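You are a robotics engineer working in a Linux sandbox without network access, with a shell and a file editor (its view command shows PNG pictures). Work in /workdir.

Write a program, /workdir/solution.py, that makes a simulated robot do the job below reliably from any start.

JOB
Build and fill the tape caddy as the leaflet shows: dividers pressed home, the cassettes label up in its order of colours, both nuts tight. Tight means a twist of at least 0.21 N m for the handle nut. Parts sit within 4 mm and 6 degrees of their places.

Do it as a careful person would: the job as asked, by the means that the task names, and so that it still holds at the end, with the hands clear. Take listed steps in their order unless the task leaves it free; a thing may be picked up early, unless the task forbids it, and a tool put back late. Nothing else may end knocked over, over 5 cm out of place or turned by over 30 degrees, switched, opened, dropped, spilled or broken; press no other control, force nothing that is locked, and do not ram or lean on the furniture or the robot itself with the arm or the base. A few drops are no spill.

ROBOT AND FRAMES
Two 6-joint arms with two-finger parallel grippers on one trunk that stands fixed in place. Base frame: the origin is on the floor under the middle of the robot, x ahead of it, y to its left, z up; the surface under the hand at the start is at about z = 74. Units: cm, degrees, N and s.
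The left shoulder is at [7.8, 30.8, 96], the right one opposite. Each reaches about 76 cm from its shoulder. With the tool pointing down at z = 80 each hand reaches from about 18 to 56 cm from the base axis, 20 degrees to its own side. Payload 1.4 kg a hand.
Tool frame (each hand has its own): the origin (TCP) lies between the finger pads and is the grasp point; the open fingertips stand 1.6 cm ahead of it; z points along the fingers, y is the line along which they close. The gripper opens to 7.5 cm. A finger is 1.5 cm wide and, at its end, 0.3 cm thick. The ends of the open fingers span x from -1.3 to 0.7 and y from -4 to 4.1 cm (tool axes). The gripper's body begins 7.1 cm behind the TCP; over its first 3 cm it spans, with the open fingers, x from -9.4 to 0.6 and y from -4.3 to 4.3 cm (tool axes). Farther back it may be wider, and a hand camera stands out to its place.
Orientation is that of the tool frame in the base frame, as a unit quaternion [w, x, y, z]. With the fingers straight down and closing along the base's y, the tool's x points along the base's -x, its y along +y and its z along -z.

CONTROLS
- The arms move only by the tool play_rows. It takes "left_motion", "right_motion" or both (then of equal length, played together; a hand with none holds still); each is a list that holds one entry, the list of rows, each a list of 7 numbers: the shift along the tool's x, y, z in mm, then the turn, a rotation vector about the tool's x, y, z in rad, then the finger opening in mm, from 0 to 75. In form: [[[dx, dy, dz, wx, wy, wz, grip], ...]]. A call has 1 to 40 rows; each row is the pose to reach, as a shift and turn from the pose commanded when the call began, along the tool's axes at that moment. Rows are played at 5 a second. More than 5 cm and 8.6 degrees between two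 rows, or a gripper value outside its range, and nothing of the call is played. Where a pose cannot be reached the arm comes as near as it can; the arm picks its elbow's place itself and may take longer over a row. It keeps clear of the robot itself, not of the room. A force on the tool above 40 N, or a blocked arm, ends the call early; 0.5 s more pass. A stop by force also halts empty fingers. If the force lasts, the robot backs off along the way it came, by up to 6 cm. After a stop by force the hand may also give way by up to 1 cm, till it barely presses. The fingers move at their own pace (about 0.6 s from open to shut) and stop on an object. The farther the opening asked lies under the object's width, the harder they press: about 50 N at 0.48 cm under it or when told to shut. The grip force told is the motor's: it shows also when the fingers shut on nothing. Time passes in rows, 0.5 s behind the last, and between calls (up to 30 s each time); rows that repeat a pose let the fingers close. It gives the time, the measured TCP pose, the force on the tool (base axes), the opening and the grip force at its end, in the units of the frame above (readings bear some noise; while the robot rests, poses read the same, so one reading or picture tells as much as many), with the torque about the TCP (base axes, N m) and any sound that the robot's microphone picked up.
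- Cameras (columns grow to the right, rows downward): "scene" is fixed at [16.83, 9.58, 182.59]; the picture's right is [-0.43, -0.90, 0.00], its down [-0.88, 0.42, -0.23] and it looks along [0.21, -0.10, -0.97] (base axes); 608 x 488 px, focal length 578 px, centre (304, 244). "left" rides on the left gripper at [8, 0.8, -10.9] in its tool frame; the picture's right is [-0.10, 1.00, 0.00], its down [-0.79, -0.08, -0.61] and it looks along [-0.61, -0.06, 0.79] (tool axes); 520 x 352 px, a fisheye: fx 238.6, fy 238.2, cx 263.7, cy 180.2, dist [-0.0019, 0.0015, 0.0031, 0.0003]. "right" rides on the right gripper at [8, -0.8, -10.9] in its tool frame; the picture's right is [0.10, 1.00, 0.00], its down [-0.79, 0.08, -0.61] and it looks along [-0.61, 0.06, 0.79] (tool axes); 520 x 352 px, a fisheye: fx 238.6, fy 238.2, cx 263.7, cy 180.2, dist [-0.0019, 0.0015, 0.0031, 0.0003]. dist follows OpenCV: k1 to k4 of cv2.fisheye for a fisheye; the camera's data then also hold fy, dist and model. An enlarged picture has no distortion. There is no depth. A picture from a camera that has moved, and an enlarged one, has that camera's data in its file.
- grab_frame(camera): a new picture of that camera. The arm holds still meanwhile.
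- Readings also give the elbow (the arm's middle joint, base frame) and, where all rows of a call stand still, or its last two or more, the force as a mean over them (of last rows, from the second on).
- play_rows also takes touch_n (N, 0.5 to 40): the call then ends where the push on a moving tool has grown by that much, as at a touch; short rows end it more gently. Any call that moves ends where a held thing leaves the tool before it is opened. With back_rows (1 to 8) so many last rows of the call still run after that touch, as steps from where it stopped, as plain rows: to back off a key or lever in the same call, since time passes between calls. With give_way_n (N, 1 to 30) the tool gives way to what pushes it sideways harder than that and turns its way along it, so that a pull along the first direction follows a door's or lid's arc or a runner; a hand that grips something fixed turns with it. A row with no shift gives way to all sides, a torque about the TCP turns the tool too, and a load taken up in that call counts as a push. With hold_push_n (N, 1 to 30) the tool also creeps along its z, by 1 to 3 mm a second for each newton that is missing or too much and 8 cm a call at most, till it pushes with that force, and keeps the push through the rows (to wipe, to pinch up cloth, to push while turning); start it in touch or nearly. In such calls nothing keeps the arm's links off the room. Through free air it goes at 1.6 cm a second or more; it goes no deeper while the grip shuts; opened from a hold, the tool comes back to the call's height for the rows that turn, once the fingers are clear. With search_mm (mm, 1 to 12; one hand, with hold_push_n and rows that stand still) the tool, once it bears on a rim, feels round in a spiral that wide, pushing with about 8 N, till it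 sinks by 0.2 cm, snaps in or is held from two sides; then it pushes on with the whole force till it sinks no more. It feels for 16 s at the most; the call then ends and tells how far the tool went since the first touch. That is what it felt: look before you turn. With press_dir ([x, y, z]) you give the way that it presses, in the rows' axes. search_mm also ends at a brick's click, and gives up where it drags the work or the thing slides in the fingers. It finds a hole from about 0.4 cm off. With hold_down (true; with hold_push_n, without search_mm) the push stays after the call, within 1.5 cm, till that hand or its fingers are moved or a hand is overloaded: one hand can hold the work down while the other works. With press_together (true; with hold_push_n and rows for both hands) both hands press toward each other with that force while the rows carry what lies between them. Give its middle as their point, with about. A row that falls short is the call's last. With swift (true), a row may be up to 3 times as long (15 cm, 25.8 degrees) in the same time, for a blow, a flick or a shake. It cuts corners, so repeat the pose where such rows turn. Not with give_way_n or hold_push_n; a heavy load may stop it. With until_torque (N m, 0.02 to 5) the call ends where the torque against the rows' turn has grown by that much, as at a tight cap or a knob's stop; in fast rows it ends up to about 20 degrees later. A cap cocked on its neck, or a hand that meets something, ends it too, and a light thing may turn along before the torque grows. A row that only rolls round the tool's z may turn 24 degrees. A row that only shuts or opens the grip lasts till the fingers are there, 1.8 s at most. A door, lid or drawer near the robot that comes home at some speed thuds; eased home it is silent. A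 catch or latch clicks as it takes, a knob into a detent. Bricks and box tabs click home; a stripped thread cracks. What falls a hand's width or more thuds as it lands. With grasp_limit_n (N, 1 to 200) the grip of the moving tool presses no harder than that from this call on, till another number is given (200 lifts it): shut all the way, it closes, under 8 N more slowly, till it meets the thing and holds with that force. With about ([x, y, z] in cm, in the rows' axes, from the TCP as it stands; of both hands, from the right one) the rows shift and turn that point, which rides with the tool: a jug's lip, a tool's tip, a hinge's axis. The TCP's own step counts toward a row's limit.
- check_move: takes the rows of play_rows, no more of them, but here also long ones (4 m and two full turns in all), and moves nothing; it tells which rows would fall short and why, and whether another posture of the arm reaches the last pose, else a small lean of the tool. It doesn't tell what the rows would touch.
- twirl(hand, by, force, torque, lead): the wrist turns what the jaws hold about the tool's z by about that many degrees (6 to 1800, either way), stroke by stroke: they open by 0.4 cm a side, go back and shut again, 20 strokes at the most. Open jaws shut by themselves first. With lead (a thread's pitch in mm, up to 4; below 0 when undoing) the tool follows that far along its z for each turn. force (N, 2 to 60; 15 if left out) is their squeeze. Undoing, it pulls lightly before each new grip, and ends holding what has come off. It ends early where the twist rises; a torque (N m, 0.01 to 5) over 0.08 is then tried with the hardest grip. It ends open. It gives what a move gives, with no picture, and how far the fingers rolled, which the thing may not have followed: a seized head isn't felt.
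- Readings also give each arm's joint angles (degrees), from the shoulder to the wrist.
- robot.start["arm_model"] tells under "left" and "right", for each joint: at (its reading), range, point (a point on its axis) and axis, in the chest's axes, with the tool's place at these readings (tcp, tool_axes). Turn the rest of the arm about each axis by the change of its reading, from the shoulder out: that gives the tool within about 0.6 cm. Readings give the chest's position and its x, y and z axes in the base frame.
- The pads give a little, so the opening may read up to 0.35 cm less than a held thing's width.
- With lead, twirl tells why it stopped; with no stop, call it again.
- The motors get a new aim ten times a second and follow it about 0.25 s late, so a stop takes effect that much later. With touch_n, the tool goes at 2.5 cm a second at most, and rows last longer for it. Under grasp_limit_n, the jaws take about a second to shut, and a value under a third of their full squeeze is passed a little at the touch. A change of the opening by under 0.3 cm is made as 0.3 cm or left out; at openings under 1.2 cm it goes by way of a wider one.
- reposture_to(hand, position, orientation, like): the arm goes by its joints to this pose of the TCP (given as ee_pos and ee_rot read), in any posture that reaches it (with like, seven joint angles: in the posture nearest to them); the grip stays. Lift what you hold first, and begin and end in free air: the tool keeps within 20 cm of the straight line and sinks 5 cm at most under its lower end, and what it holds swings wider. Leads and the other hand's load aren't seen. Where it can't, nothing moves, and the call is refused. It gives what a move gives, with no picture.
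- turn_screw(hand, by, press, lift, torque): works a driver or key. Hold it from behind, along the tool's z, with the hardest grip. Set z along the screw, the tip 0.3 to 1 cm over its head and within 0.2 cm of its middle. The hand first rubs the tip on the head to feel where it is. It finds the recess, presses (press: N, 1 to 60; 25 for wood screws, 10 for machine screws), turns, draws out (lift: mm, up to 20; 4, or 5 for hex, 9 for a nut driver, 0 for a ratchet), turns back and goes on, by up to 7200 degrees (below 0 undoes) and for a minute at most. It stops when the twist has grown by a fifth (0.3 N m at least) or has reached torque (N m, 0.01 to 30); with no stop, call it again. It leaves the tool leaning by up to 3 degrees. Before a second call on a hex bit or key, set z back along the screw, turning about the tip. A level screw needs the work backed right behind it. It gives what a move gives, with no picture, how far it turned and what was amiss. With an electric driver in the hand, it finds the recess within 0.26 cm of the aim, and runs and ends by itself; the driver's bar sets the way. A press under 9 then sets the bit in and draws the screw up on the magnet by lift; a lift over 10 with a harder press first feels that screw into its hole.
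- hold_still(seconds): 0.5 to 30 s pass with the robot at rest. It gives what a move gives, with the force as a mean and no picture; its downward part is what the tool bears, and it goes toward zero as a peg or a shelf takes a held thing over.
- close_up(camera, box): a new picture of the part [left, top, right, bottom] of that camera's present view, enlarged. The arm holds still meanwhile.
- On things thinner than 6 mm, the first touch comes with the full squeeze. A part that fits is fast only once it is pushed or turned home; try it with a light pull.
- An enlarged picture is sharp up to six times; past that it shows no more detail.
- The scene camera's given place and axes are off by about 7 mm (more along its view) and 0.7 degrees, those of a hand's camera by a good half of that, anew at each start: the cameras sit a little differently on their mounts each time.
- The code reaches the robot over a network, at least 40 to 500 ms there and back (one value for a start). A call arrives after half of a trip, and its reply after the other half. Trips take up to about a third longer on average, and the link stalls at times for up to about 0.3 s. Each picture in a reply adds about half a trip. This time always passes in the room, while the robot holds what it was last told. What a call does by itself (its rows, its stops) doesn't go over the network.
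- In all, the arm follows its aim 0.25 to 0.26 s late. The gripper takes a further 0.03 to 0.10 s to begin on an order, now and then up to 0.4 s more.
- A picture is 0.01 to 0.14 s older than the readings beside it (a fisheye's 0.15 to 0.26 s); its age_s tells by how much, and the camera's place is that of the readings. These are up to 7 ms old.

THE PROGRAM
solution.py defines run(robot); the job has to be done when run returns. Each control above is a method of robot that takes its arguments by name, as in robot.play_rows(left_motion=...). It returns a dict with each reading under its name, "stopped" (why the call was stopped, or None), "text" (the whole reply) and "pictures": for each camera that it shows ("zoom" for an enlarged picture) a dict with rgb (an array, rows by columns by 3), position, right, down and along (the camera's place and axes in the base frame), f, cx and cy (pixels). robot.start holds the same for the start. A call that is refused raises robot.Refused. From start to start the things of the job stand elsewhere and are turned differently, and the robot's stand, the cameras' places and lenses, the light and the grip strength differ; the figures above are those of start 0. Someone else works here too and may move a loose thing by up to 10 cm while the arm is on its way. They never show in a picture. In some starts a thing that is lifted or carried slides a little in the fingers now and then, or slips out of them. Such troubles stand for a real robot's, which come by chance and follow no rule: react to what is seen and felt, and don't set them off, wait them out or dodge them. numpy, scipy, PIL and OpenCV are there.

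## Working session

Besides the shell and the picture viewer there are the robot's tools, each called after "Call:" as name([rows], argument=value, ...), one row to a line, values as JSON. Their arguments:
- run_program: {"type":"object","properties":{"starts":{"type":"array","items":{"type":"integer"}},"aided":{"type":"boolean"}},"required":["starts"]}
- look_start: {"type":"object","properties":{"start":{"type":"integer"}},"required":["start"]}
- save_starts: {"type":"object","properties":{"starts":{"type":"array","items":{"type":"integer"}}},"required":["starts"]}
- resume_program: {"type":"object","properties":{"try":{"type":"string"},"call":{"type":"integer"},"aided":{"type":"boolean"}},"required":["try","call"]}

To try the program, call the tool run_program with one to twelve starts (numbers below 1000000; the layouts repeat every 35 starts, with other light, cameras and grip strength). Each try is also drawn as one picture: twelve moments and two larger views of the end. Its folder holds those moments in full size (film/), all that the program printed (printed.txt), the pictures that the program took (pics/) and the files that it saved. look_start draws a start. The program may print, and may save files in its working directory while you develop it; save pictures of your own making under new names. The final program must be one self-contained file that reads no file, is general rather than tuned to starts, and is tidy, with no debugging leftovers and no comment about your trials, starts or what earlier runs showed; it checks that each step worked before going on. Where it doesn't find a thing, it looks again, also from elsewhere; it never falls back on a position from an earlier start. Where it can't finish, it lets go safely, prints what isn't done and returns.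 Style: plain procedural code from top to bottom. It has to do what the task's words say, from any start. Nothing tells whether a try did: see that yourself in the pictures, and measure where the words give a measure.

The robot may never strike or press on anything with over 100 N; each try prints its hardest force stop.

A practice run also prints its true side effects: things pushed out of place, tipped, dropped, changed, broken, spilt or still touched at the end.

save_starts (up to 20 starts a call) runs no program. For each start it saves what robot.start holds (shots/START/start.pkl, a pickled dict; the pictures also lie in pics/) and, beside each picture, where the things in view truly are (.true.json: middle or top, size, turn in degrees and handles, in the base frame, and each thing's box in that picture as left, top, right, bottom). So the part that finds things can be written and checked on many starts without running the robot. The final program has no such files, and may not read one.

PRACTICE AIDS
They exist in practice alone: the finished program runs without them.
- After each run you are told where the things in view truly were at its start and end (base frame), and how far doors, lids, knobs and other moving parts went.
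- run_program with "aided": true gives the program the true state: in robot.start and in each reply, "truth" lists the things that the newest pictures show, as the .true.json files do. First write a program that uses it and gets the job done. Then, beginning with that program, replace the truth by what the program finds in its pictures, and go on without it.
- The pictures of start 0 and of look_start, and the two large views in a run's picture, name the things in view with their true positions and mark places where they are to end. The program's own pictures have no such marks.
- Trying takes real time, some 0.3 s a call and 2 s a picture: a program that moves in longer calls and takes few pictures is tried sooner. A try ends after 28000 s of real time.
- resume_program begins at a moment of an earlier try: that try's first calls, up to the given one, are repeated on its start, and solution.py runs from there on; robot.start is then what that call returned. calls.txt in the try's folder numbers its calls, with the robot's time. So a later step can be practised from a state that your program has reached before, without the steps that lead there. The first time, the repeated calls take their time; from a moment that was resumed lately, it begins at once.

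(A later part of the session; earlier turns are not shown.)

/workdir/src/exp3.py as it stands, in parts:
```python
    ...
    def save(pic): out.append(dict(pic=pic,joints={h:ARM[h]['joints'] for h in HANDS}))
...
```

Call:
run_program(starts=[327,330,333,336,339,342,345,348,351,354,357])

```text
start 327: the program ran to its end; ended at 3807 s after 2134 calls; force stops 0; side effects: none; picture: runs/059_start327/film.png
truly, at the start (base frame, cm): caddy base middle [52.2, 7.9, 81.7], turned -88.0 degrees; caddy upright middle [56.0, -13.9, 79.2], turned 19.0 degrees; caddy upright middle [60.6, -40.6, 79.2], turned 163.0 degrees; caddy handle middle [37.5, 10.4, 74.8], turned 101.0 degrees; head cleaner bottle middle [48.5, -21.6, 77.7], turned 38.0 degrees; green cassette middle [40.5, 36.5, 78.0], turned -87.0 degrees; red cassette middle [40.0, 46.4, 78.0], turned -87.0 degrees; blue cassette middle [40.9, 29.9, 78.0], turned -87.0 degrees; yellow cassette middle [40.3, 39.8, 78.0], turned -87.0 degrees; purple cassette middle [39.8, 49.7, 78.0], turned -87.0 degrees; orange cassette middle [40.7, 33.2, 78.0], turned -87.0 degrees; black cassette middle [40.1, 43.1, 78.0], turned -87.0 degrees; tape divider middle [45.4, -28.1, 74.7], turned 81.0 degrees; tape divider middle [38.9, -36.3, 74.7], turned 57.0 degrees; tape divider middle [38.6, -19.0, 74.7], turned 91.0 degrees; tape divider middle [67.5, -24.2, 74.7], turned 10.0 degrees
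truly, at the end (base frame, cm): caddy base middle [52.0, 7.9, 81.7], turned -88.0 degrees; caddy upright middle [51.5, 22.3, 81.2], turned 92.0 degrees; caddy upright middle [52.3, -1.8, 81.2], turned -88.0 degrees; caddy handle middle [51.8, 10.4, 87.3], turned -88.0 degrees; head cleaner bottle middle [52.4, -5.7, 78.4], turned -169.0 degrees; green cassette middle [51.6, 20.3, 79.4], turned -88.0 degrees; red cassette middle [51.6, 16.9, 79.4], turned -88.0 degrees; blue cassette middle [51.8, 13.7, 79.4], turned -88.0 degrees; yellow cassette middle [51.9, 10.2, 79.4], turned -88.0 degrees; purple cassette middle [52.1, 6.9, 79.4], turned -88.0 degrees; orange cassette middle [52.1, 3.6, 79.4], turned -88.0 degrees; black cassette middle [52.3, 0.1, 79.4], turned -88.0 degrees; tape divider middle [52.0, 8.6, 77.9], turned -88.0 degrees; tape divider middle [52.2, 1.9, 77.9], turned -88.0 degrees; tape divider middle [51.8, 12.0, 77.9], turned 92.0 degrees; tape divider middle [52.1, 5.3, 77.9], turned -88.0 degrees
Clicked home: divider 2
Clicked home: divider 3
Clicked home: divider 1
Clicked home: divider 4
Clicked home: divider 5
Clicked home: divider 6
Slipped out of the fingers: upright 2
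Slipped out of the fingers: upright 2
Tight at 0.42 N m: nut 2
Tight at 0.36 N m: nut 1
The caddy is built and filled.

start 330: the program ran to its end; ended at 2318 s after 1702 calls; force stops 0; side effects: none; picture: runs/059_start330/film.png
truly, at the start (base frame, cm): caddy base middle [48.7, -0.4, 81.7], turned -86.0 degrees; caddy upright middle [47.3, -41.1, 79.2], turned -173.0 degrees; caddy upright middle [45.6, -28.8, 79.2], turned 28.0 degrees; caddy handle middle [33.5, 2.3, 74.8], turned -90.0 degrees; head cleaner bottle middle [31.1, -35.0, 77.7], turned 20.0 degrees; green cassette middle [40.1, 29.0, 78.0], turned -107.0 degrees; red cassette middle [42.9, 38.5, 78.0], turned -107.0 degrees; blue cassette middle [38.2, 22.7, 78.0], turned -107.0 degrees; yellow cassette middle [41.0, 32.2, 78.0], turned -107.0 degrees; purple cassette middle [43.9, 41.7, 78.0], turned -107.0 degrees; orange cassette middle [39.2, 25.9, 78.0], turned -107.0 degrees; black cassette middle [42.0, 35.3, 78.0], turned -107.0 degrees; tape divider middle [61.9, -22.7, 74.7], turned 53.0 degrees; tape divider middle [53.0, -23.7, 74.7], turned -36.0 degrees; tape divider middle [39.4, -36.8, 74.7], turned 21.0 degrees; tape divider middle [35.6, -46.5, 74.7], turned -23.0 degrees
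truly, at the end (base frame, cm): caddy base middle [48.7, -0.4, 81.7], turned -85.0 degrees; caddy upright middle [49.4, -10.0, 81.2], turned -85.0 degrees; caddy upright middle [47.6, 14.0, 81.2], turned 95.0 degrees; caddy handle middle [48.4, 2.0, 87.3], turned -85.0 degrees; head cleaner bottle middle [49.6, -13.9, 78.4], turned -113.0 degrees; green cassette middle [47.7, 12.1, 79.4], turned -85.0 degrees; red cassette middle [47.9, 8.6, 79.4], turned -85.0 degrees; blue cassette middle [48.1, 5.3, 79.4], turned -85.0 degrees; yellow cassette middle [48.4, 1.9, 79.4], turned -85.0 degrees; purple cassette middle [48.8, -1.4, 79.4], turned -85.0 degrees; orange cassette middle [49.0, -4.7, 79.4], turned -85.0 degrees; black cassette middle [49.2, -8.0, 79.4], turned -85.0 degrees; tape divider middle [48.6, 0.3, 77.9], turned 95.0 degrees; tape divider middle [49.1, -6.3, 77.9], turned 94.0 degrees; tape divider middle [48.9, -3.0, 77.9], turned -85.0 degrees; handle nut middle [49.4, -10.0, 88.8], turned -155.0 degrees
Clicked home: divider 6
Clicked home: divider 3
Clicked home: divider 5
Clicked home: divider 4
Clicked home: divider 1
Clicked home: divider 2
Tight at 0.43 N m: nut 1
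Tight at 0.38 N m: nut 2
The caddy is built and filled.

start 333: the program ran to its end; ended at 2984 s after 1765 calls; force stops 0; side effects: none; picture: runs/059_start333/film.png
truly, at the start (base frame, cm): caddy base middle [50.0, 9.0, 81.7], turned -90.0 degrees; caddy upright middle [52.9, -23.8, 79.2], turned 118.0 degrees; caddy upright middle [40.0, -42.1, 79.2], turned -111.0 degrees; caddy handle middle [39.3, 0.8, 74.8], turned 93.0 degrees; head cleaner bottle middle [55.0, -18.5, 77.7], turned 94.0 degrees; green cassette middle [43.9, 40.6, 78.0], turned -75.0 degrees; red cassette middle [41.3, 50.1, 78.0], turned -75.0 degrees; blue cassette middle [45.6, 34.2, 78.0], turned -75.0 degrees; yellow cassette middle [43.0, 43.8, 78.0], turned -75.0 degrees; purple cassette middle [40.4, 53.3, 78.0], turned -75.0 degrees; orange cassette middle [44.8, 37.4, 78.0], turned -75.0 degrees; black cassette middle [42.2, 47.0, 78.0], turned -75.0 degrees; tape divider middle [34.7, -31.7, 74.7], turned 175.0 degrees; tape divider middle [32.2, -5.5, 74.7], turned -74.0 degrees; tape divider middle [44.7, -25.8, 74.7], turned 73.0 degrees; tape divider middle [34.4, -20.3, 74.7], turned -47.0 degrees
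truly, at the end (base frame, cm): caddy base middle [49.9, 9.0, 81.7], turned -91.0 degrees; caddy upright middle [50.1, 23.4, 81.2], turned -91.0 degrees; caddy upright middle [49.9, -0.6, 81.2], turned -91.0 degrees; caddy handle middle [50.0, 11.4, 87.3], turned -91.0 degrees; head cleaner bottle middle [49.8, -4.7, 78.4], turned 96.0 degrees; green cassette middle [50.2, 21.4, 79.4], turned -91.0 degrees; red cassette middle [50.0, 18.1, 79.4], turned -91.0 degrees; blue cassette middle [50.1, 14.8, 79.4], turned -91.0 degrees; yellow cassette middle [50.0, 11.4, 79.4], turned -91.0 degrees; purple cassette middle [50.0, 8.1, 79.4], turned -91.0 degrees; orange cassette middle [49.9, 4.7, 79.4], turned -90.0 degrees; black cassette middle [49.8, 1.3, 79.4], turned -91.0 degrees; tape divider middle [49.9, 3.0, 77.9], turned 89.0 degrees; handle nut middle [49.8, -0.6, 88.8], turned 40.0 degrees; handle nut middle [50.1, 23.4, 88.8], turned -56.0 degrees; tape holder middle [43.0, 43.8, 75.2], turned -75.0 degrees
Clicked home: divider 2
Clicked home: divider 6
Clicked home: divider 4
Clicked home: divider 5
Clicked home: divider 1
Clicked home: divider 3
Tight at 0.46 N m: nut 2
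Tight at 0.37 N m: nut 1
The caddy is built and filled.

start 336: the program ran to its end; ended at 2489 s after 1782 calls; force stops 0; side effects: none; picture: runs/059_start336/film.png
truly, at the start (base frame, cm): caddy base middle [48.6, 3.2, 81.7], turned -91.0 degrees; caddy upright middle [45.1, -27.3, 79.2], turned -108.0 degrees; caddy upright middle [47.1, -41.0, 79.2], turned -37.0 degrees; caddy handle middle [35.1, -2.2, 74.8], turned -95.0 degrees; head cleaner bottle middle [50.0, -33.0, 77.7], turned 98.0 degrees; green cassette middle [44.9, 33.4, 78.0], turned -86.0 degrees; red cassette middle [44.2, 43.3, 78.0], turned -86.0 degrees; blue cassette middle [45.3, 26.8, 78.0], turned -86.0 degrees; yellow cassette middle [44.6, 36.7, 78.0], turned -86.0 degrees; purple cassette middle [44.0, 46.6, 78.0], turned -86.0 degrees; orange cassette middle [45.1, 30.1, 78.0], turned -86.0 degrees; black cassette middle [44.4, 40.0, 78.0], turned -86.0 degrees; tape divider middle [44.2, -19.9, 74.7], turned 36.0 degrees; tape divider middle [64.0, -10.6, 74.7], turned -174.0 degrees; tape divider middle [54.1, -23.3, 74.7], turned -149.0 degrees; tape divider middle [73.0, -11.0, 74.7], turned 119.0 degrees
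truly, at the end (base frame, cm): caddy base middle [48.5, 3.2, 81.7], turned -91.0 degrees; caddy upright middle [48.9, 17.6, 81.2], turned -91.0 degrees; caddy upright middle [48.3, -6.4, 81.2], turned -91.0 degrees; caddy handle middle [48.5, 5.6, 87.3], turned 89.0 degrees; head cleaner bottle middle [48.2, -10.4, 78.4], turned -64.0 degrees; green cassette middle [48.8, 15.7, 79.4], turned -91.0 degrees; red cassette middle [48.6, 12.3, 79.4], turned -91.0 degrees; blue cassette middle [48.6, 8.9, 79.4], turned -91.0 degrees; yellow cassette middle [48.5, 5.6, 79.4], turned -91.0 degrees; purple cassette middle [48.4, 2.3, 79.4], turned -91.0 degrees; orange cassette middle [48.4, -1.2, 79.4], turned -91.0 degrees; black cassette middle [48.3, -4.4, 79.4], turned -91.0 degrees; tape divider middle [48.6, 7.3, 77.9], turned -92.0 degrees; tape divider middle [48.6, 10.7, 77.9], turned 88.0 degrees; tape divider middle [48.5, 4.0, 77.9], turned 88.0 degrees; tape divider middle [48.7, 14.0, 77.9], turned -92.0 degrees
Clicked home: divider 6
Clicked home: divider 3
Clicked home: divider 4
Clicked home: divider 1
Slipped out of the fingers: divider 2
Clicked home: divider 2
Clicked home: divider 5
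Tight at 0.36 N m: nut 1
Tight at 0.43 N m: nut 2
The caddy is built and filled.

start 339: the program ran to its end; ended at 2277 s after 1625 calls; force stops 0; side effects: none; picture: runs/059_start339/film.png
truly, at the start (base frame, cm): caddy base middle [45.2, -0.6, 81.7], turned -86.0 degrees; caddy upright middle [28.5, -49.4, 79.2], turned 89.0 degrees; caddy upright middle [27.6, -32.6, 79.2], turned -173.0 degrees; caddy handle middle [31.3, 0.4, 74.8], turned -83.0 degrees; head cleaner bottle middle [58.6, 6.8, 77.7], turned -9.0 degrees; green cassette middle [35.3, 30.1, 78.0], turned -98.0 degrees; red cassette middle [36.7, 39.9, 78.0], turned -98.0 degrees; blue cassette middle [34.4, 23.6, 78.0], turned -98.0 degrees; yellow cassette middle [35.8, 33.4, 78.0], turned -98.0 degrees; purple cassette middle [37.2, 43.2, 78.0], turned -98.0 degrees; orange cassette middle [34.9, 26.9, 78.0], turned -98.0 degrees; black cassette middle [36.2, 36.7, 78.0], turned -98.0 degrees; tape divider middle [35.2, -43.9, 74.7], turned -105.0 degrees; tape divider middle [51.8, -24.0, 74.7], turned 155.0 degrees; tape divider middle [44.5, -39.2, 74.7], turned 40.0 degrees; tape divider middle [59.7, -24.8, 74.7], turned -145.0 degrees
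truly, at the end (base frame, cm): caddy base middle [45.1, -0.6, 81.7], turned -86.0 degrees; caddy upright middle [45.8, -10.2, 81.2], turned 94.0 degrees; caddy upright middle [44.0, 13.8, 81.2], turned -86.0 degrees; caddy handle middle [44.9, 1.7, 87.3], turned -86.0 degrees; head cleaner bottle middle [46.1, -14.2, 78.4], turned -6.0 degrees; green cassette middle [44.1, 11.9, 79.4], turned -85.0 degrees; red cassette middle [44.4, 8.5, 79.4], turned -85.0 degrees; blue cassette middle [44.6, 5.1, 79.4], turned -85.0 degrees; yellow cassette middle [44.9, 1.7, 79.4], turned -85.0 degrees; purple cassette middle [45.1, -1.5, 79.4], turned -85.0 degrees; orange cassette middle [45.3, -4.9, 79.4], turned -85.0 degrees; black cassette middle [45.7, -8.3, 79.4], turned -86.0 degrees; tape divider middle [45.5, -6.6, 77.9], turned -86.0 degrees; tape divider middle [45.3, -3.3, 77.9], turned -85.0 degrees; tape divider middle [45.0, 0.1, 77.9], turned 94.0 degrees; handle nut middle [44.0, 13.7, 88.8], turned -31.0 degrees
Clicked home: divider 2
Clicked home: divider 3
Clicked home: divider 1
Clicked home: divider 5
Clicked home: divider 4
Clicked home: divider 6
Tight at 0.39 N m: nut 1
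Tight at 0.40 N m: nut 2
The caddy is built and filled.

start 342: the program ran to its end; ended at 3156 s after 1852 calls; force stops 0; side effects: none; picture: runs/059_start342/film.png
truly, at the start (base frame, cm): caddy base middle [50.0, -6.0, 81.7], turned -90.0 degrees; caddy upright middle [33.7, -50.5, 79.2], turned 75.0 degrees; caddy upright middle [33.2, -26.6, 79.2], turned 57.0 degrees; caddy handle middle [38.6, -2.8, 74.8], turned -94.0 degrees; head cleaner bottle middle [58.6, -28.5, 77.7], turned -163.0 degrees; green cassette middle [40.3, 22.8, 78.0], turned -102.0 degrees; red cassette middle [42.3, 32.5, 78.0], turned -102.0 degrees; blue cassette middle [38.9, 16.3, 78.0], turned -102.0 degrees; yellow cassette middle [41.0, 26.0, 78.0], turned -102.0 degrees; purple cassette middle [43.0, 35.7, 78.0], turned -102.0 degrees; orange cassette middle [39.6, 19.6, 78.0], turned -102.0 degrees; black cassette middle [41.6, 29.3, 78.0], turned -102.0 degrees; tape divider middle [66.1, -9.0, 74.7], turned -13.0 degrees; tape divider middle [63.3, -41.1, 74.7], turned -23.0 degrees; tape divider middle [39.6, -37.8, 74.7], turned -55.0 degrees; tape divider middle [50.1, -45.5, 74.7], turned -86.0 degrees
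truly, at the end (base frame, cm): caddy base middle [50.0, -5.9, 81.7], turned -91.0 degrees; caddy upright middle [49.9, -15.6, 81.2], turned 89.0 degrees; caddy upright middle [50.2, 8.5, 81.2], turned 90.0 degrees; caddy handle middle [50.0, -3.5, 87.3], turned 89.0 degrees; head cleaner bottle middle [49.9, -19.6, 78.4], turned -128.0 degrees; green cassette middle [50.1, 6.4, 79.4], turned -90.0 degrees; red cassette middle [50.1, 3.1, 79.4], turned -91.0 degrees; blue cassette middle [50.0, -0.3, 79.4], turned -90.0 degrees; yellow cassette middle [50.0, -3.6, 79.4], turned -90.0 degrees; purple cassette middle [50.0, -6.8, 79.4], turned -90.0 degrees; orange cassette middle [50.1, -10.4, 79.4], turned -90.0 degrees; black cassette middle [50.0, -13.8, 79.4], turned -91.0 degrees; tape divider middle [50.0, -8.6, 77.9], turned 90.0 degrees; tape divider middle [50.0, -11.9, 77.9], turned -90.0 degrees; handle nut middle [49.9, -15.6, 88.8], turned -16.0 degrees; handle nut middle [50.2, 8.5, 88.8], turned 101.0 degrees
Clicked home: divider 4
Clicked home: divider 6
Clicked home: divider 2
Clicked home: divider 5
Clicked home: divider 3
Clicked home: divider 1
Tight at 0.44 N m: nut 1
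Tight at 0.40 N m: nut 2
The caddy is built and filled.

start 345: the program ran to its end; ended at 2710 s after 1795 calls; force stops 0; side effects: none; picture: runs/059_start345/film.png
truly, at the start (base frame, cm): caddy base middle [50.0, 0.7, 81.7], turned -95.0 degrees; caddy upright middle [45.0, -26.1, 79.2], turned -44.0 degrees; caddy upright middle [67.6, -13.3, 79.2], turned -12.0 degrees; caddy handle middle [62.4, 4.5, 74.8], turned 91.0 degrees; head cleaner bottle middle [39.6, -35.6, 77.7], turned -66.0 degrees; green cassette middle [43.3, 37.2, 78.0], turned -97.0 degrees; red cassette middle [44.5, 47.1, 78.0], turned -97.0 degrees; blue cassette middle [42.6, 30.7, 78.0], turned -97.0 degrees; yellow cassette middle [43.7, 40.5, 78.0], turned -97.0 degrees; purple cassette middle [44.8, 50.3, 78.0], turned -97.0 degrees; orange cassette middle [43.0, 33.9, 78.0], turned -97.0 degrees; black cassette middle [44.1, 43.8, 78.0], turned -97.0 degrees; tape divider middle [36.2, 7.1, 74.7], turned 95.0 degrees; tape divider middle [35.6, -42.6, 74.7], turned 104.0 degrees; tape divider middle [53.0, -43.6, 74.7], turned 145.0 degrees; tape divider middle [31.8, -4.5, 74.7], turned 168.0 degrees
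truly, at the end (base frame, cm): caddy base middle [45.5, 0.4, 81.7], turned -93.0 degrees; caddy upright middle [45.0, -9.2, 81.2], turned -93.0 degrees; caddy upright middle [46.3, 14.9, 81.2], turned -93.0 degrees; caddy handle middle [45.7, 2.7, 87.3], turned 87.0 degrees; head cleaner bottle middle [44.7, -13.4, 78.4], turned -179.0 degrees; green cassette middle [46.2, 12.9, 79.4], turned -93.0 degrees; red cassette middle [46.1, 9.4, 79.4], turned -93.0 degrees; blue cassette middle [45.9, 6.1, 79.4], turned -93.0 degrees; yellow cassette middle [45.6, 2.8, 79.4], turned -93.0 degrees; purple cassette middle [45.5, -0.6, 79.4], turned -93.0 degrees; orange cassette middle [45.3, -3.9, 79.4], turned -93.0 degrees; black cassette middle [45.3, -7.3, 79.4], turned -93.0 degrees; tape divider middle [45.6, 1.1, 77.9], turned 87.0 degrees; tape divider middle [45.4, -2.2, 77.9], turned -93.0 degrees; tape divider middle [45.2, -5.6, 77.9], turned -94.0 degrees; tape divider middle [46.1, 11.2, 77.9], turned 86.0 degrees
Clicked home: divider 4
Clicked home: divider 2
Clicked home: divider 5
Clicked home: divider 6
Clicked home: divider 1
Clicked home: divider 3
Tight at 0.37 N m: nut 2
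Slipped out of the fingers: nut 1
Tight at 0.39 N m: nut 1
The caddy is built and filled.

start 348: the program ran to its end; ended at 2717 s after 1828 calls; force stops 0; side effects: none; picture: runs/059_start348/film.png
truly, at the start (base frame, cm): caddy base middle [48.6, 7.0, 81.7], turned -88.0 degrees; caddy upright middle [52.1, -13.7, 79.2], turned 87.0 degrees; caddy upright middle [67.0, -2.6, 79.2], turned -169.0 degrees; caddy handle middle [35.9, 7.4, 74.8], turned -81.0 degrees; head cleaner bottle middle [35.7, -35.2, 77.7], turned -65.0 degrees; green cassette middle [36.7, 36.5, 78.0], turned -90.0 degrees; red cassette middle [36.8, 46.4, 78.0], turned -90.0 degrees; blue cassette middle [36.7, 29.9, 78.0], turned -90.0 degrees; yellow cassette middle [36.8, 39.8, 78.0], turned -90.0 degrees; purple cassette middle [36.8, 49.7, 78.0], turned -90.0 degrees; orange cassette middle [36.7, 33.2, 78.0], turned -90.0 degrees; black cassette middle [36.8, 43.1, 78.0], turned -90.0 degrees; tape divider middle [41.1, -22.2, 74.7], turned 57.0 degrees; tape divider middle [58.8, 6.0, 74.7], turned -178.0 degrees; tape divider middle [58.4, -30.7, 74.7], turned 156.0 degrees; tape divider middle [60.9, 20.6, 74.7], turned -81.0 degrees
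truly, at the end (base frame, cm): caddy base middle [48.6, 7.0, 81.7], turned -88.0 degrees; caddy upright middle [49.0, -2.5, 81.2], turned 92.0 degrees; caddy upright middle [48.1, 21.4, 81.2], turned -88.0 degrees; caddy handle middle [48.6, 9.5, 87.3], turned 92.0 degrees; head cleaner bottle middle [49.1, -6.6, 78.4], turned -18.0 degrees; green cassette middle [48.1, 19.5, 79.4], turned -88.0 degrees; red cassette middle [48.3, 16.0, 79.4], turned -88.0 degrees; blue cassette middle [48.4, 12.7, 79.4], turned -88.0 degrees; yellow cassette middle [48.4, 9.4, 79.4], turned -88.0 degrees; purple cassette middle [48.6, 6.0, 79.4], turned -88.0 degrees; orange cassette middle [48.7, 2.6, 79.4], turned -88.0 degrees; black cassette middle [49.0, -0.6, 79.4], turned 92.0 degrees; tape divider middle [48.7, 4.4, 77.9], turned 92.0 degrees; tape divider middle [48.6, 7.8, 77.9], turned -88.0 degrees; tape divider middle [48.8, 1.1, 77.9], turned -88.0 degrees; tape divider middle [48.5, 11.1, 77.9], turned -88.0 degrees
Clicked home: divider 5
Slipped out of the fingers: divider 6
Clicked home: divider 6
Clicked home: divider 2
Slipped out of the fingers: divider 3
Clicked home: divider 3
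Clicked home: divider 4
Clicked home: divider 1
Slipped out of the fingers: yellow
Tight at 0.42 N m: nut 2
Tight at 0.45 N m: nut 1
The caddy is built and filled.

start 351: the program ran to its end; ended at 2975 s after 1989 calls; force stops 0; side effects: none; picture: runs/059_start351/film.png
truly, at the start (base frame, cm): caddy base middle [57.0, -5.8, 81.7], turned -87.0 degrees; caddy upright middle [38.0, -28.2, 79.2], turned 154.0 degrees; caddy upright middle [59.1, -29.6, 79.2], turned 69.0 degrees; caddy handle middle [40.8, -9.4, 74.8], turned 77.0 degrees; head cleaner bottle middle [53.0, -42.7, 77.7], turned 93.0 degrees; green cassette middle [43.8, 23.8, 78.0], turned -86.0 degrees; red cassette middle [43.1, 33.7, 78.0], turned -86.0 degrees; blue cassette middle [44.3, 17.2, 78.0], turned -86.0 degrees; yellow cassette middle [43.6, 27.1, 78.0], turned -86.0 degrees; purple cassette middle [42.9, 37.0, 78.0], turned -86.0 degrees; orange cassette middle [44.1, 20.5, 78.0], turned -86.0 degrees; black cassette middle [43.4, 30.4, 78.0], turned -86.0 degrees; tape divider middle [38.7, -49.0, 74.7], turned 63.0 degrees; tape divider middle [59.6, -38.5, 74.7], turned 9.0 degrees; tape divider middle [39.0, -40.5, 74.7], turned -103.0 degrees; tape divider middle [50.5, -28.1, 74.7], turned 96.0 degrees
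truly, at the end (base frame, cm): caddy base middle [56.8, -6.0, 81.7], turned -88.0 degrees; caddy upright middle [56.4, 8.5, 81.2], turned 91.0 degrees; caddy upright middle [57.1, -15.6, 81.2], turned 92.0 degrees; caddy handle middle [56.8, -3.6, 87.3], turned 92.0 degrees; head cleaner bottle middle [57.1, -19.8, 78.4], turned 103.0 degrees; green cassette middle [56.6, 6.4, 79.4], turned -88.0 degrees; red cassette middle [56.6, 3.2, 79.4], turned -88.0 degrees; blue cassette middle [56.7, -0.3, 79.4], turned -88.0 degrees; yellow cassette middle [56.9, -3.5, 79.4], turned -88.0 degrees; purple cassette middle [56.9, -6.9, 79.4], turned -88.0 degrees; orange cassette middle [57.1, -10.3, 79.4], turned -88.0 degrees; black cassette middle [57.2, -13.6, 79.4], turned -88.0 degrees; tape divider middle [57.0, -11.9, 77.9], turned 91.0 degrees; tape divider middle [56.9, -8.6, 77.9], turned -88.0 degrees; handle nut middle [57.1, -15.6, 88.8], turned -172.0 degrees; handle nut middle [56.4, 8.5, 88.8], turned -176.0 degrees
Clicked home: divider 2
Slipped out of the fingers: divider 4
Clicked home: divider 4
Clicked home: divider 5
Clicked home: divider 3
Clicked home: divider 6
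Clicked home: divider 1
Tight at 0.45 N m: nut 2
Tight at 0.51 N m: nut 1
The caddy is built and filled.

start 354: the program ran to its end; ended at 2634 s after 1748 calls; force stops 0; side effects: none; picture: runs/059_start354/film.png
truly, at the start (base frame, cm): caddy base middle [54.7, -0.2, 81.7], turned -59.0 degrees; caddy upright middle [57.1, -50.0, 79.2], turned 145.0 degrees; caddy upright middle [57.0, -40.8, 79.2], turned -91.0 degrees; caddy handle middle [37.5, -1.0, 74.8], turned -90.0 degrees; head cleaner bottle middle [67.3, -29.1, 77.7], turned -156.0 degrees; green cassette middle [39.4, 28.6, 78.0], turned -85.0 degrees; red cassette middle [38.6, 38.5, 78.0], turned -85.0 degrees; blue cassette middle [40.0, 22.1, 78.0], turned -85.0 degrees; yellow cassette middle [39.2, 31.9, 78.0], turned -85.0 degrees; purple cassette middle [38.4, 41.8, 78.0], turned -85.0 degrees; orange cassette middle [39.7, 25.4, 78.0], turned -85.0 degrees; black cassette middle [38.9, 35.2, 78.0], turned -85.0 degrees; tape divider middle [36.1, -38.5, 74.7], turned 66.0 degrees; tape divider middle [32.3, -5.3, 74.7], turned -21.0 degrees; tape divider middle [40.9, -30.2, 74.7], turned 35.0 degrees; tape divider middle [48.0, -39.9, 74.7], turned -101.0 degrees
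truly, at the end (base frame, cm): caddy base middle [54.2, -0.6, 81.7], turned -61.0 degrees; caddy upright middle [58.9, -9.0, 81.2], turned 119.0 degrees; caddy upright middle [47.2, 12.1, 81.2], turned -61.0 degrees; caddy handle middle [53.1, 1.4, 87.3], turned -61.0 degrees; head cleaner bottle middle [60.9, -12.7, 78.4], turned -123.0 degrees; green cassette middle [48.2, 10.3, 79.4], turned 119.0 degrees; red cassette middle [49.9, 7.3, 79.4], turned -61.0 degrees; blue cassette middle [51.6, 4.4, 79.4], turned -61.0 degrees; yellow cassette middle [53.1, 1.5, 79.4], turned -61.0 degrees; purple cassette middle [54.7, -1.5, 79.4], turned -61.0 degrees; orange cassette middle [56.4, -4.4, 79.4], turned -61.0 degrees; black cassette middle [57.8, -7.3, 79.4], turned -61.0 degrees; tape divider middle [53.9, 0.0, 77.9], turned 119.0 degrees; tape divider middle [49.1, 8.8, 77.9], turned 119.0 degrees; tape divider middle [50.7, 5.9, 77.9], turned -61.0 degrees; tape divider middle [57.1, -5.9, 77.9], turned 119.0 degrees
Clicked home: divider 6
Clicked home: divider 1
Clicked home: divider 4
Clicked home: divider 3
Clicked home: divider 5
Clicked home: divider 2
Tight at 0.39 N m: nut 2
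Tight at 0.38 N m: nut 1
The caddy is built and filled.

start 357: the program ran to its end; ended at 2877 s after 2149 calls; force stops 0; side effects: tc cleaner on the floor; picture: runs/059_start357/film.png
truly, at the start (base frame, cm): caddy base middle [48.7, 2.5, 81.7], turned -92.0 degrees; caddy upright middle [54.5, -20.1, 79.2], turned -11.0 degrees; caddy upright middle [61.2, -27.2, 79.2], turned 58.0 degrees; caddy handle middle [34.8, 1.6, 74.8], turned -96.0 degrees; head cleaner bottle middle [35.3, -21.4, 77.7], turned 7.0 degrees; green cassette middle [41.0, 35.3, 78.0], turned -77.0 degrees; red cassette middle [38.8, 45.0, 78.0], turned -77.0 degrees; blue cassette middle [42.6, 28.9, 78.0], turned -77.0 degrees; yellow cassette middle [40.3, 38.6, 78.0], turned -77.0 degrees; purple cassette middle [38.0, 48.2, 78.0], turned -77.0 degrees; orange cassette middle [41.8, 32.1, 78.0], turned -77.0 degrees; black cassette middle [39.5, 41.8, 78.0], turned -77.0 degrees; tape divider middle [35.6, -16.4, 74.7], turned 87.0 degrees; tape divider middle [45.3, -21.8, 74.7], turned 16.0 degrees; tape divider middle [36.1, -29.2, 74.7], turned -21.0 degrees; tape divider middle [49.8, -31.7, 74.7], turned -119.0 degrees
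truly, at the end (base frame, cm): caddy base middle [48.6, 2.5, 81.7], turned -92.0 degrees; caddy upright middle [49.3, 16.9, 81.2], turned -92.0 degrees; caddy upright middle [48.2, -7.1, 81.2], turned 88.0 degrees; caddy handle middle [48.7, 4.9, 87.3], turned 88.0 degrees; head cleaner bottle middle [56.4, -28.0, 1.5], turned 73.0 degrees; green cassette middle [49.1, 15.0, 79.4], turned -92.0 degrees; red cassette middle [49.0, 11.6, 79.4], turned -92.0 degrees; blue cassette middle [48.9, 8.3, 79.4], turned -92.0 degrees; yellow cassette middle [48.6, 5.0, 79.4], turned -92.0 degrees; purple cassette middle [48.6, 1.5, 79.4], turned -92.0 degrees; orange cassette middle [48.5, -1.7, 79.4], turned -92.0 degrees; black cassette middle [48.4, -5.1, 79.4], turned -92.0 degrees; tape divider middle [48.7, 3.2, 77.9], turned -92.0 degrees; tape divider middle [48.5, -0.1, 77.9], turned -92.0 degrees; tape divider middle [48.4, -3.5, 77.9], turned 88.0 degrees; handle nut middle [49.2, 16.9, 88.8], turned 151.0 degrees
Clicked home: divider 4
Clicked home: divider 5
Clicked home: divider 3
Clicked home: divider 6
Clicked home: divider 2
Clicked home: divider 1
Tight at 0.39 N m: nut 2
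Tight at 0.40 N m: nut 1
Not done: bottle
```

```bash
cd /workdir && cmp solution.py old/solution_final_059.py && echo same; ls runs/059_start357/pics/*.png | wc -l; ls runs/059_start357/film; tail -3 runs/059_start357/calls.txt; sed -n 1,118p src/job.py
```

```text
same
798
00_0s.png
01_74s.png
02_175s.png
03_353s.png
04_681s.png
05_933s.png
06_1280s.png
07_1751s.png
08_2392s.png
09_2523s.png
10_2663s.png
11_2877s.png
2147 2867.8 s close_up
2148 2872.9 s play_rows
2149 2877.1 s play_rows


# ---------------------------------------------------------------- the job

PATIENCE = 7200.0


def refresh():
    """Check that all loose things still are where they were, and find those that aren't."""
    if not any(ARM[hand]["held"] for hand in HANDS):
        check_table()
    for name in sorted(ROOM["moved"], key=lambda name: (name not in FIXTURES, name)):
        if name in FIXTURES:
            relocate(name)
        else:
            search([name])
    ROOM["moved"].clear()


def caddy_space(height):
    """The box that the caddy fills once it is built up to this height, with a margin."""
    return where("base") @ shift([MIDDLE, 0, height / 2]), np.array([ROD + 2.0, 6.4, height / 2 + 0.8])


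def set_aside(name, in_front=0.0):
    """Move a part, held or not, to a free place on the table, leaving so much room in front of the base.
    Tells whether that worked."""
    middle, half = caddy_space(ROD_TOP)
    spaces = [(shift(-cm * AHEAD) @ middle, half + [in_front, 0, 0]) for cm in (0, in_front)]
    for attempt in range(4):
        if name not in THING:
            return False
        if attempt == 2 and holding(name):
            rise(PARENT[name], 5)
        poses = table_poses(THING[name]["kind"], obstacles([name]) + spaces, 4 + 3 * attempt)
        steady = min([toll for _, toll, _, _ in poses], default=0) + 0.07 * (1 + attempt)
        goals = [T for T, toll, _, _ in poses if toll < steady]
        path = list(up(0.3 * attempt * holding(name)) @ PICK_PATH)
        steps = plan_transfer(name, goals, path, spots=0, whim=0.25 * attempt) if goals else []
        log("ASIDE PLAN", name, [(s[0], float(s[3]), s[4][:3, 3].round(1).tolist()) for s in steps])
        if steps and (holding(name) or pick(name, *steps[0][:4])) and put(name, steps[0][4]):
            return True
        refresh()
    return False


def clear_way(name, x):
    """Set aside a loose part that keeps the hands from this part or from its seat, or else draw the part or the
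    base closer. Tells whether anything was moved."""
    ends = np.array([where(name)[:3, 3], apply(where("base"), [x, 0, PLATE])])
    near = sorted((n for n in loose_parts() if n != name), key=lambda n: box_gap(ends, *blocks_of(n)[0]).min())
    for group in [[n] for n in near[:4]] + [near[:3], near]:
        if plan_fitting(name, x, without=group) and any(set_aside(n) for n in group):
            return True
    return name in THING and (ease_base(51) if can_pick(name, obstacles([name])) else draw_closer(name))


def draw_base(limit=np.inf):
    """Draw the base closer, a few cm at a time and keeping it square, while the hands hardly reach its high seats
    or it stands farther ahead than the limit."""
    def cost(T):
        return 0.5 * strain(T) + 8 * max(T[0, 3] - limit, 0) + (T[0, 0] / 0.07) ** 2

    needed = next((cm for cm in range(14) if not strain(shift(-cm * AHEAD) @ where("base"))), 0)
    limit = min(limit, where("base")[0, 3] - needed - 1.5) if needed else limit
    for _ in range(12):
        T, fixed = where("base"), obstacles(["base", *riders("base"), *loose_parts()])
        if not strain(T) and T[0, 3] < limit + 0.5:
            break
        pulls = [(x, across, along) for x in RODS for across in (0, 2.5, 4.5) for along in (0, 3, -3)]
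        gain, pull = max([(cost(T) - cost(base_motion(*pull) @ T), pull) for pull in pulls
                          if stays_clear("base", base_motion(*pull), fixed)], default=(0, None))
        if gain < 1:
            break
        ahead = [name for name in loose_parts() if not stays_clear("base", base_motion(*pull), blocks_of(name))]
        if not (any(set_aside(name, 9) for name in ahead) if ahead else drag_base(*pull)) and not ROOM["moved"]:
            break
        refresh()


def ease_base(nearest):
    """Draw the base a little closer, unless it is that near already or has the handle on. Tells whether it did."""
    before = where("base")[0, 3]
    if before > nearest and PARENT.get("handle") != "base":
        draw_base(before - 4)
    return where("base")[0, 3] < before - 0.5


def draw_closer(name):
    """Draw a part closer, or else the base if that stands before it. Tells whether that may have helped."""
    x, y, _ = (where(name) - where("base"))[:3, 3]
    return hook(name) or 0 < x < 24 and abs(y) < 24 and ease_base(40)


def make_room(names, height):
    """Move those of the parts away that the caddy would shut in once it is built up to this height."""
    for name in names:
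        for _ in range(9):
            if name not in loose_parts() or can_pick(name, obstacles([name]) + [caddy_space(height)]):
                break
            log("SHUT IN", name)
            if can_pick(name, obstacles([name])) and set_aside(name):
                break
            if name in loose_parts() and not draw_closer(name) and not ROOM["moved"]:
                break
            refresh()


def install(name, x, insist):
    """Bring a part to its seat at x along the base, with as many regrasps as it takes, and if it is a nut,
    tighten it. Tells whether that is done."""
    setbacks = misfits = 0
    while setbacks < 10 and ROOM["clock"] < PATIENCE:
        refresh()
        if name not in THING and not search([name]):
            return False
        if PARENT[name] != "base":
            if THING[name]["kind"] in MARKED and not orient(name):
```

View /workdir/runs/059_start357/film.png

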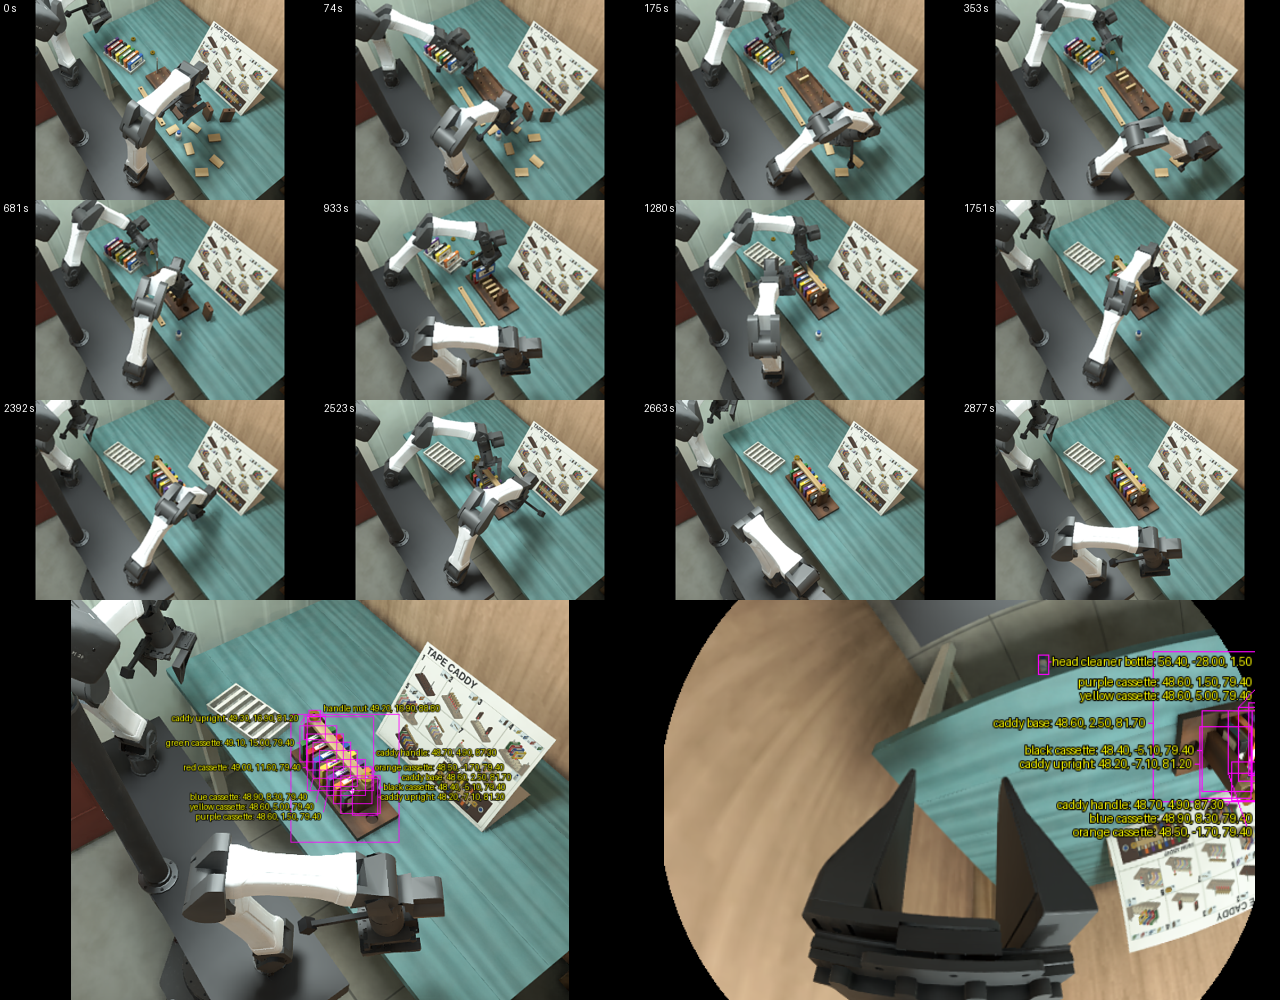

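```bash
cd /workdir && cat > t_357.py <<'E'
import glob,sys
from PIL import Image, ImageDraw
d='runs/059_start357'
fs=sorted(glob.glob(d+'/pics/*.png'),key=lambda f:int(f.split('/')[-1].split('_')[0]))[3:]
calls=[l.split() for l in open(d+'/calls.txt')]
pc=[c for c in calls if c[3] in('grab_frame','close_up')]
print(len(fs),len(pc))
a,b=float(sys.argv[1]),float(sys.argv[2])
sel=[(f,c) for f,c in zip(fs,pc) if a<float(c[1])<b]
print(len(sel)); sel=sel[:56]
m=Image.new('RGB',(8*235,((len(sel)+7)//8)*190))
for k,(f,c) in enumerate(sel):
    im=Image.open(f).convert('RGB'); im.thumbnail((235,190)); D=ImageDraw.Draw(im); D.rectangle((0,0,150,13),fill='black'); D.text((2,1),f"{c[0]} {c[1]}s {f.split('/')[-1][:-4]}",fill='yellow')
    m.paste(im,(235*(k%8),190*(k//8)))
m.save('v/b357.png')
E
python t_357.py 2350 2640
```

```text
795 795
118
```

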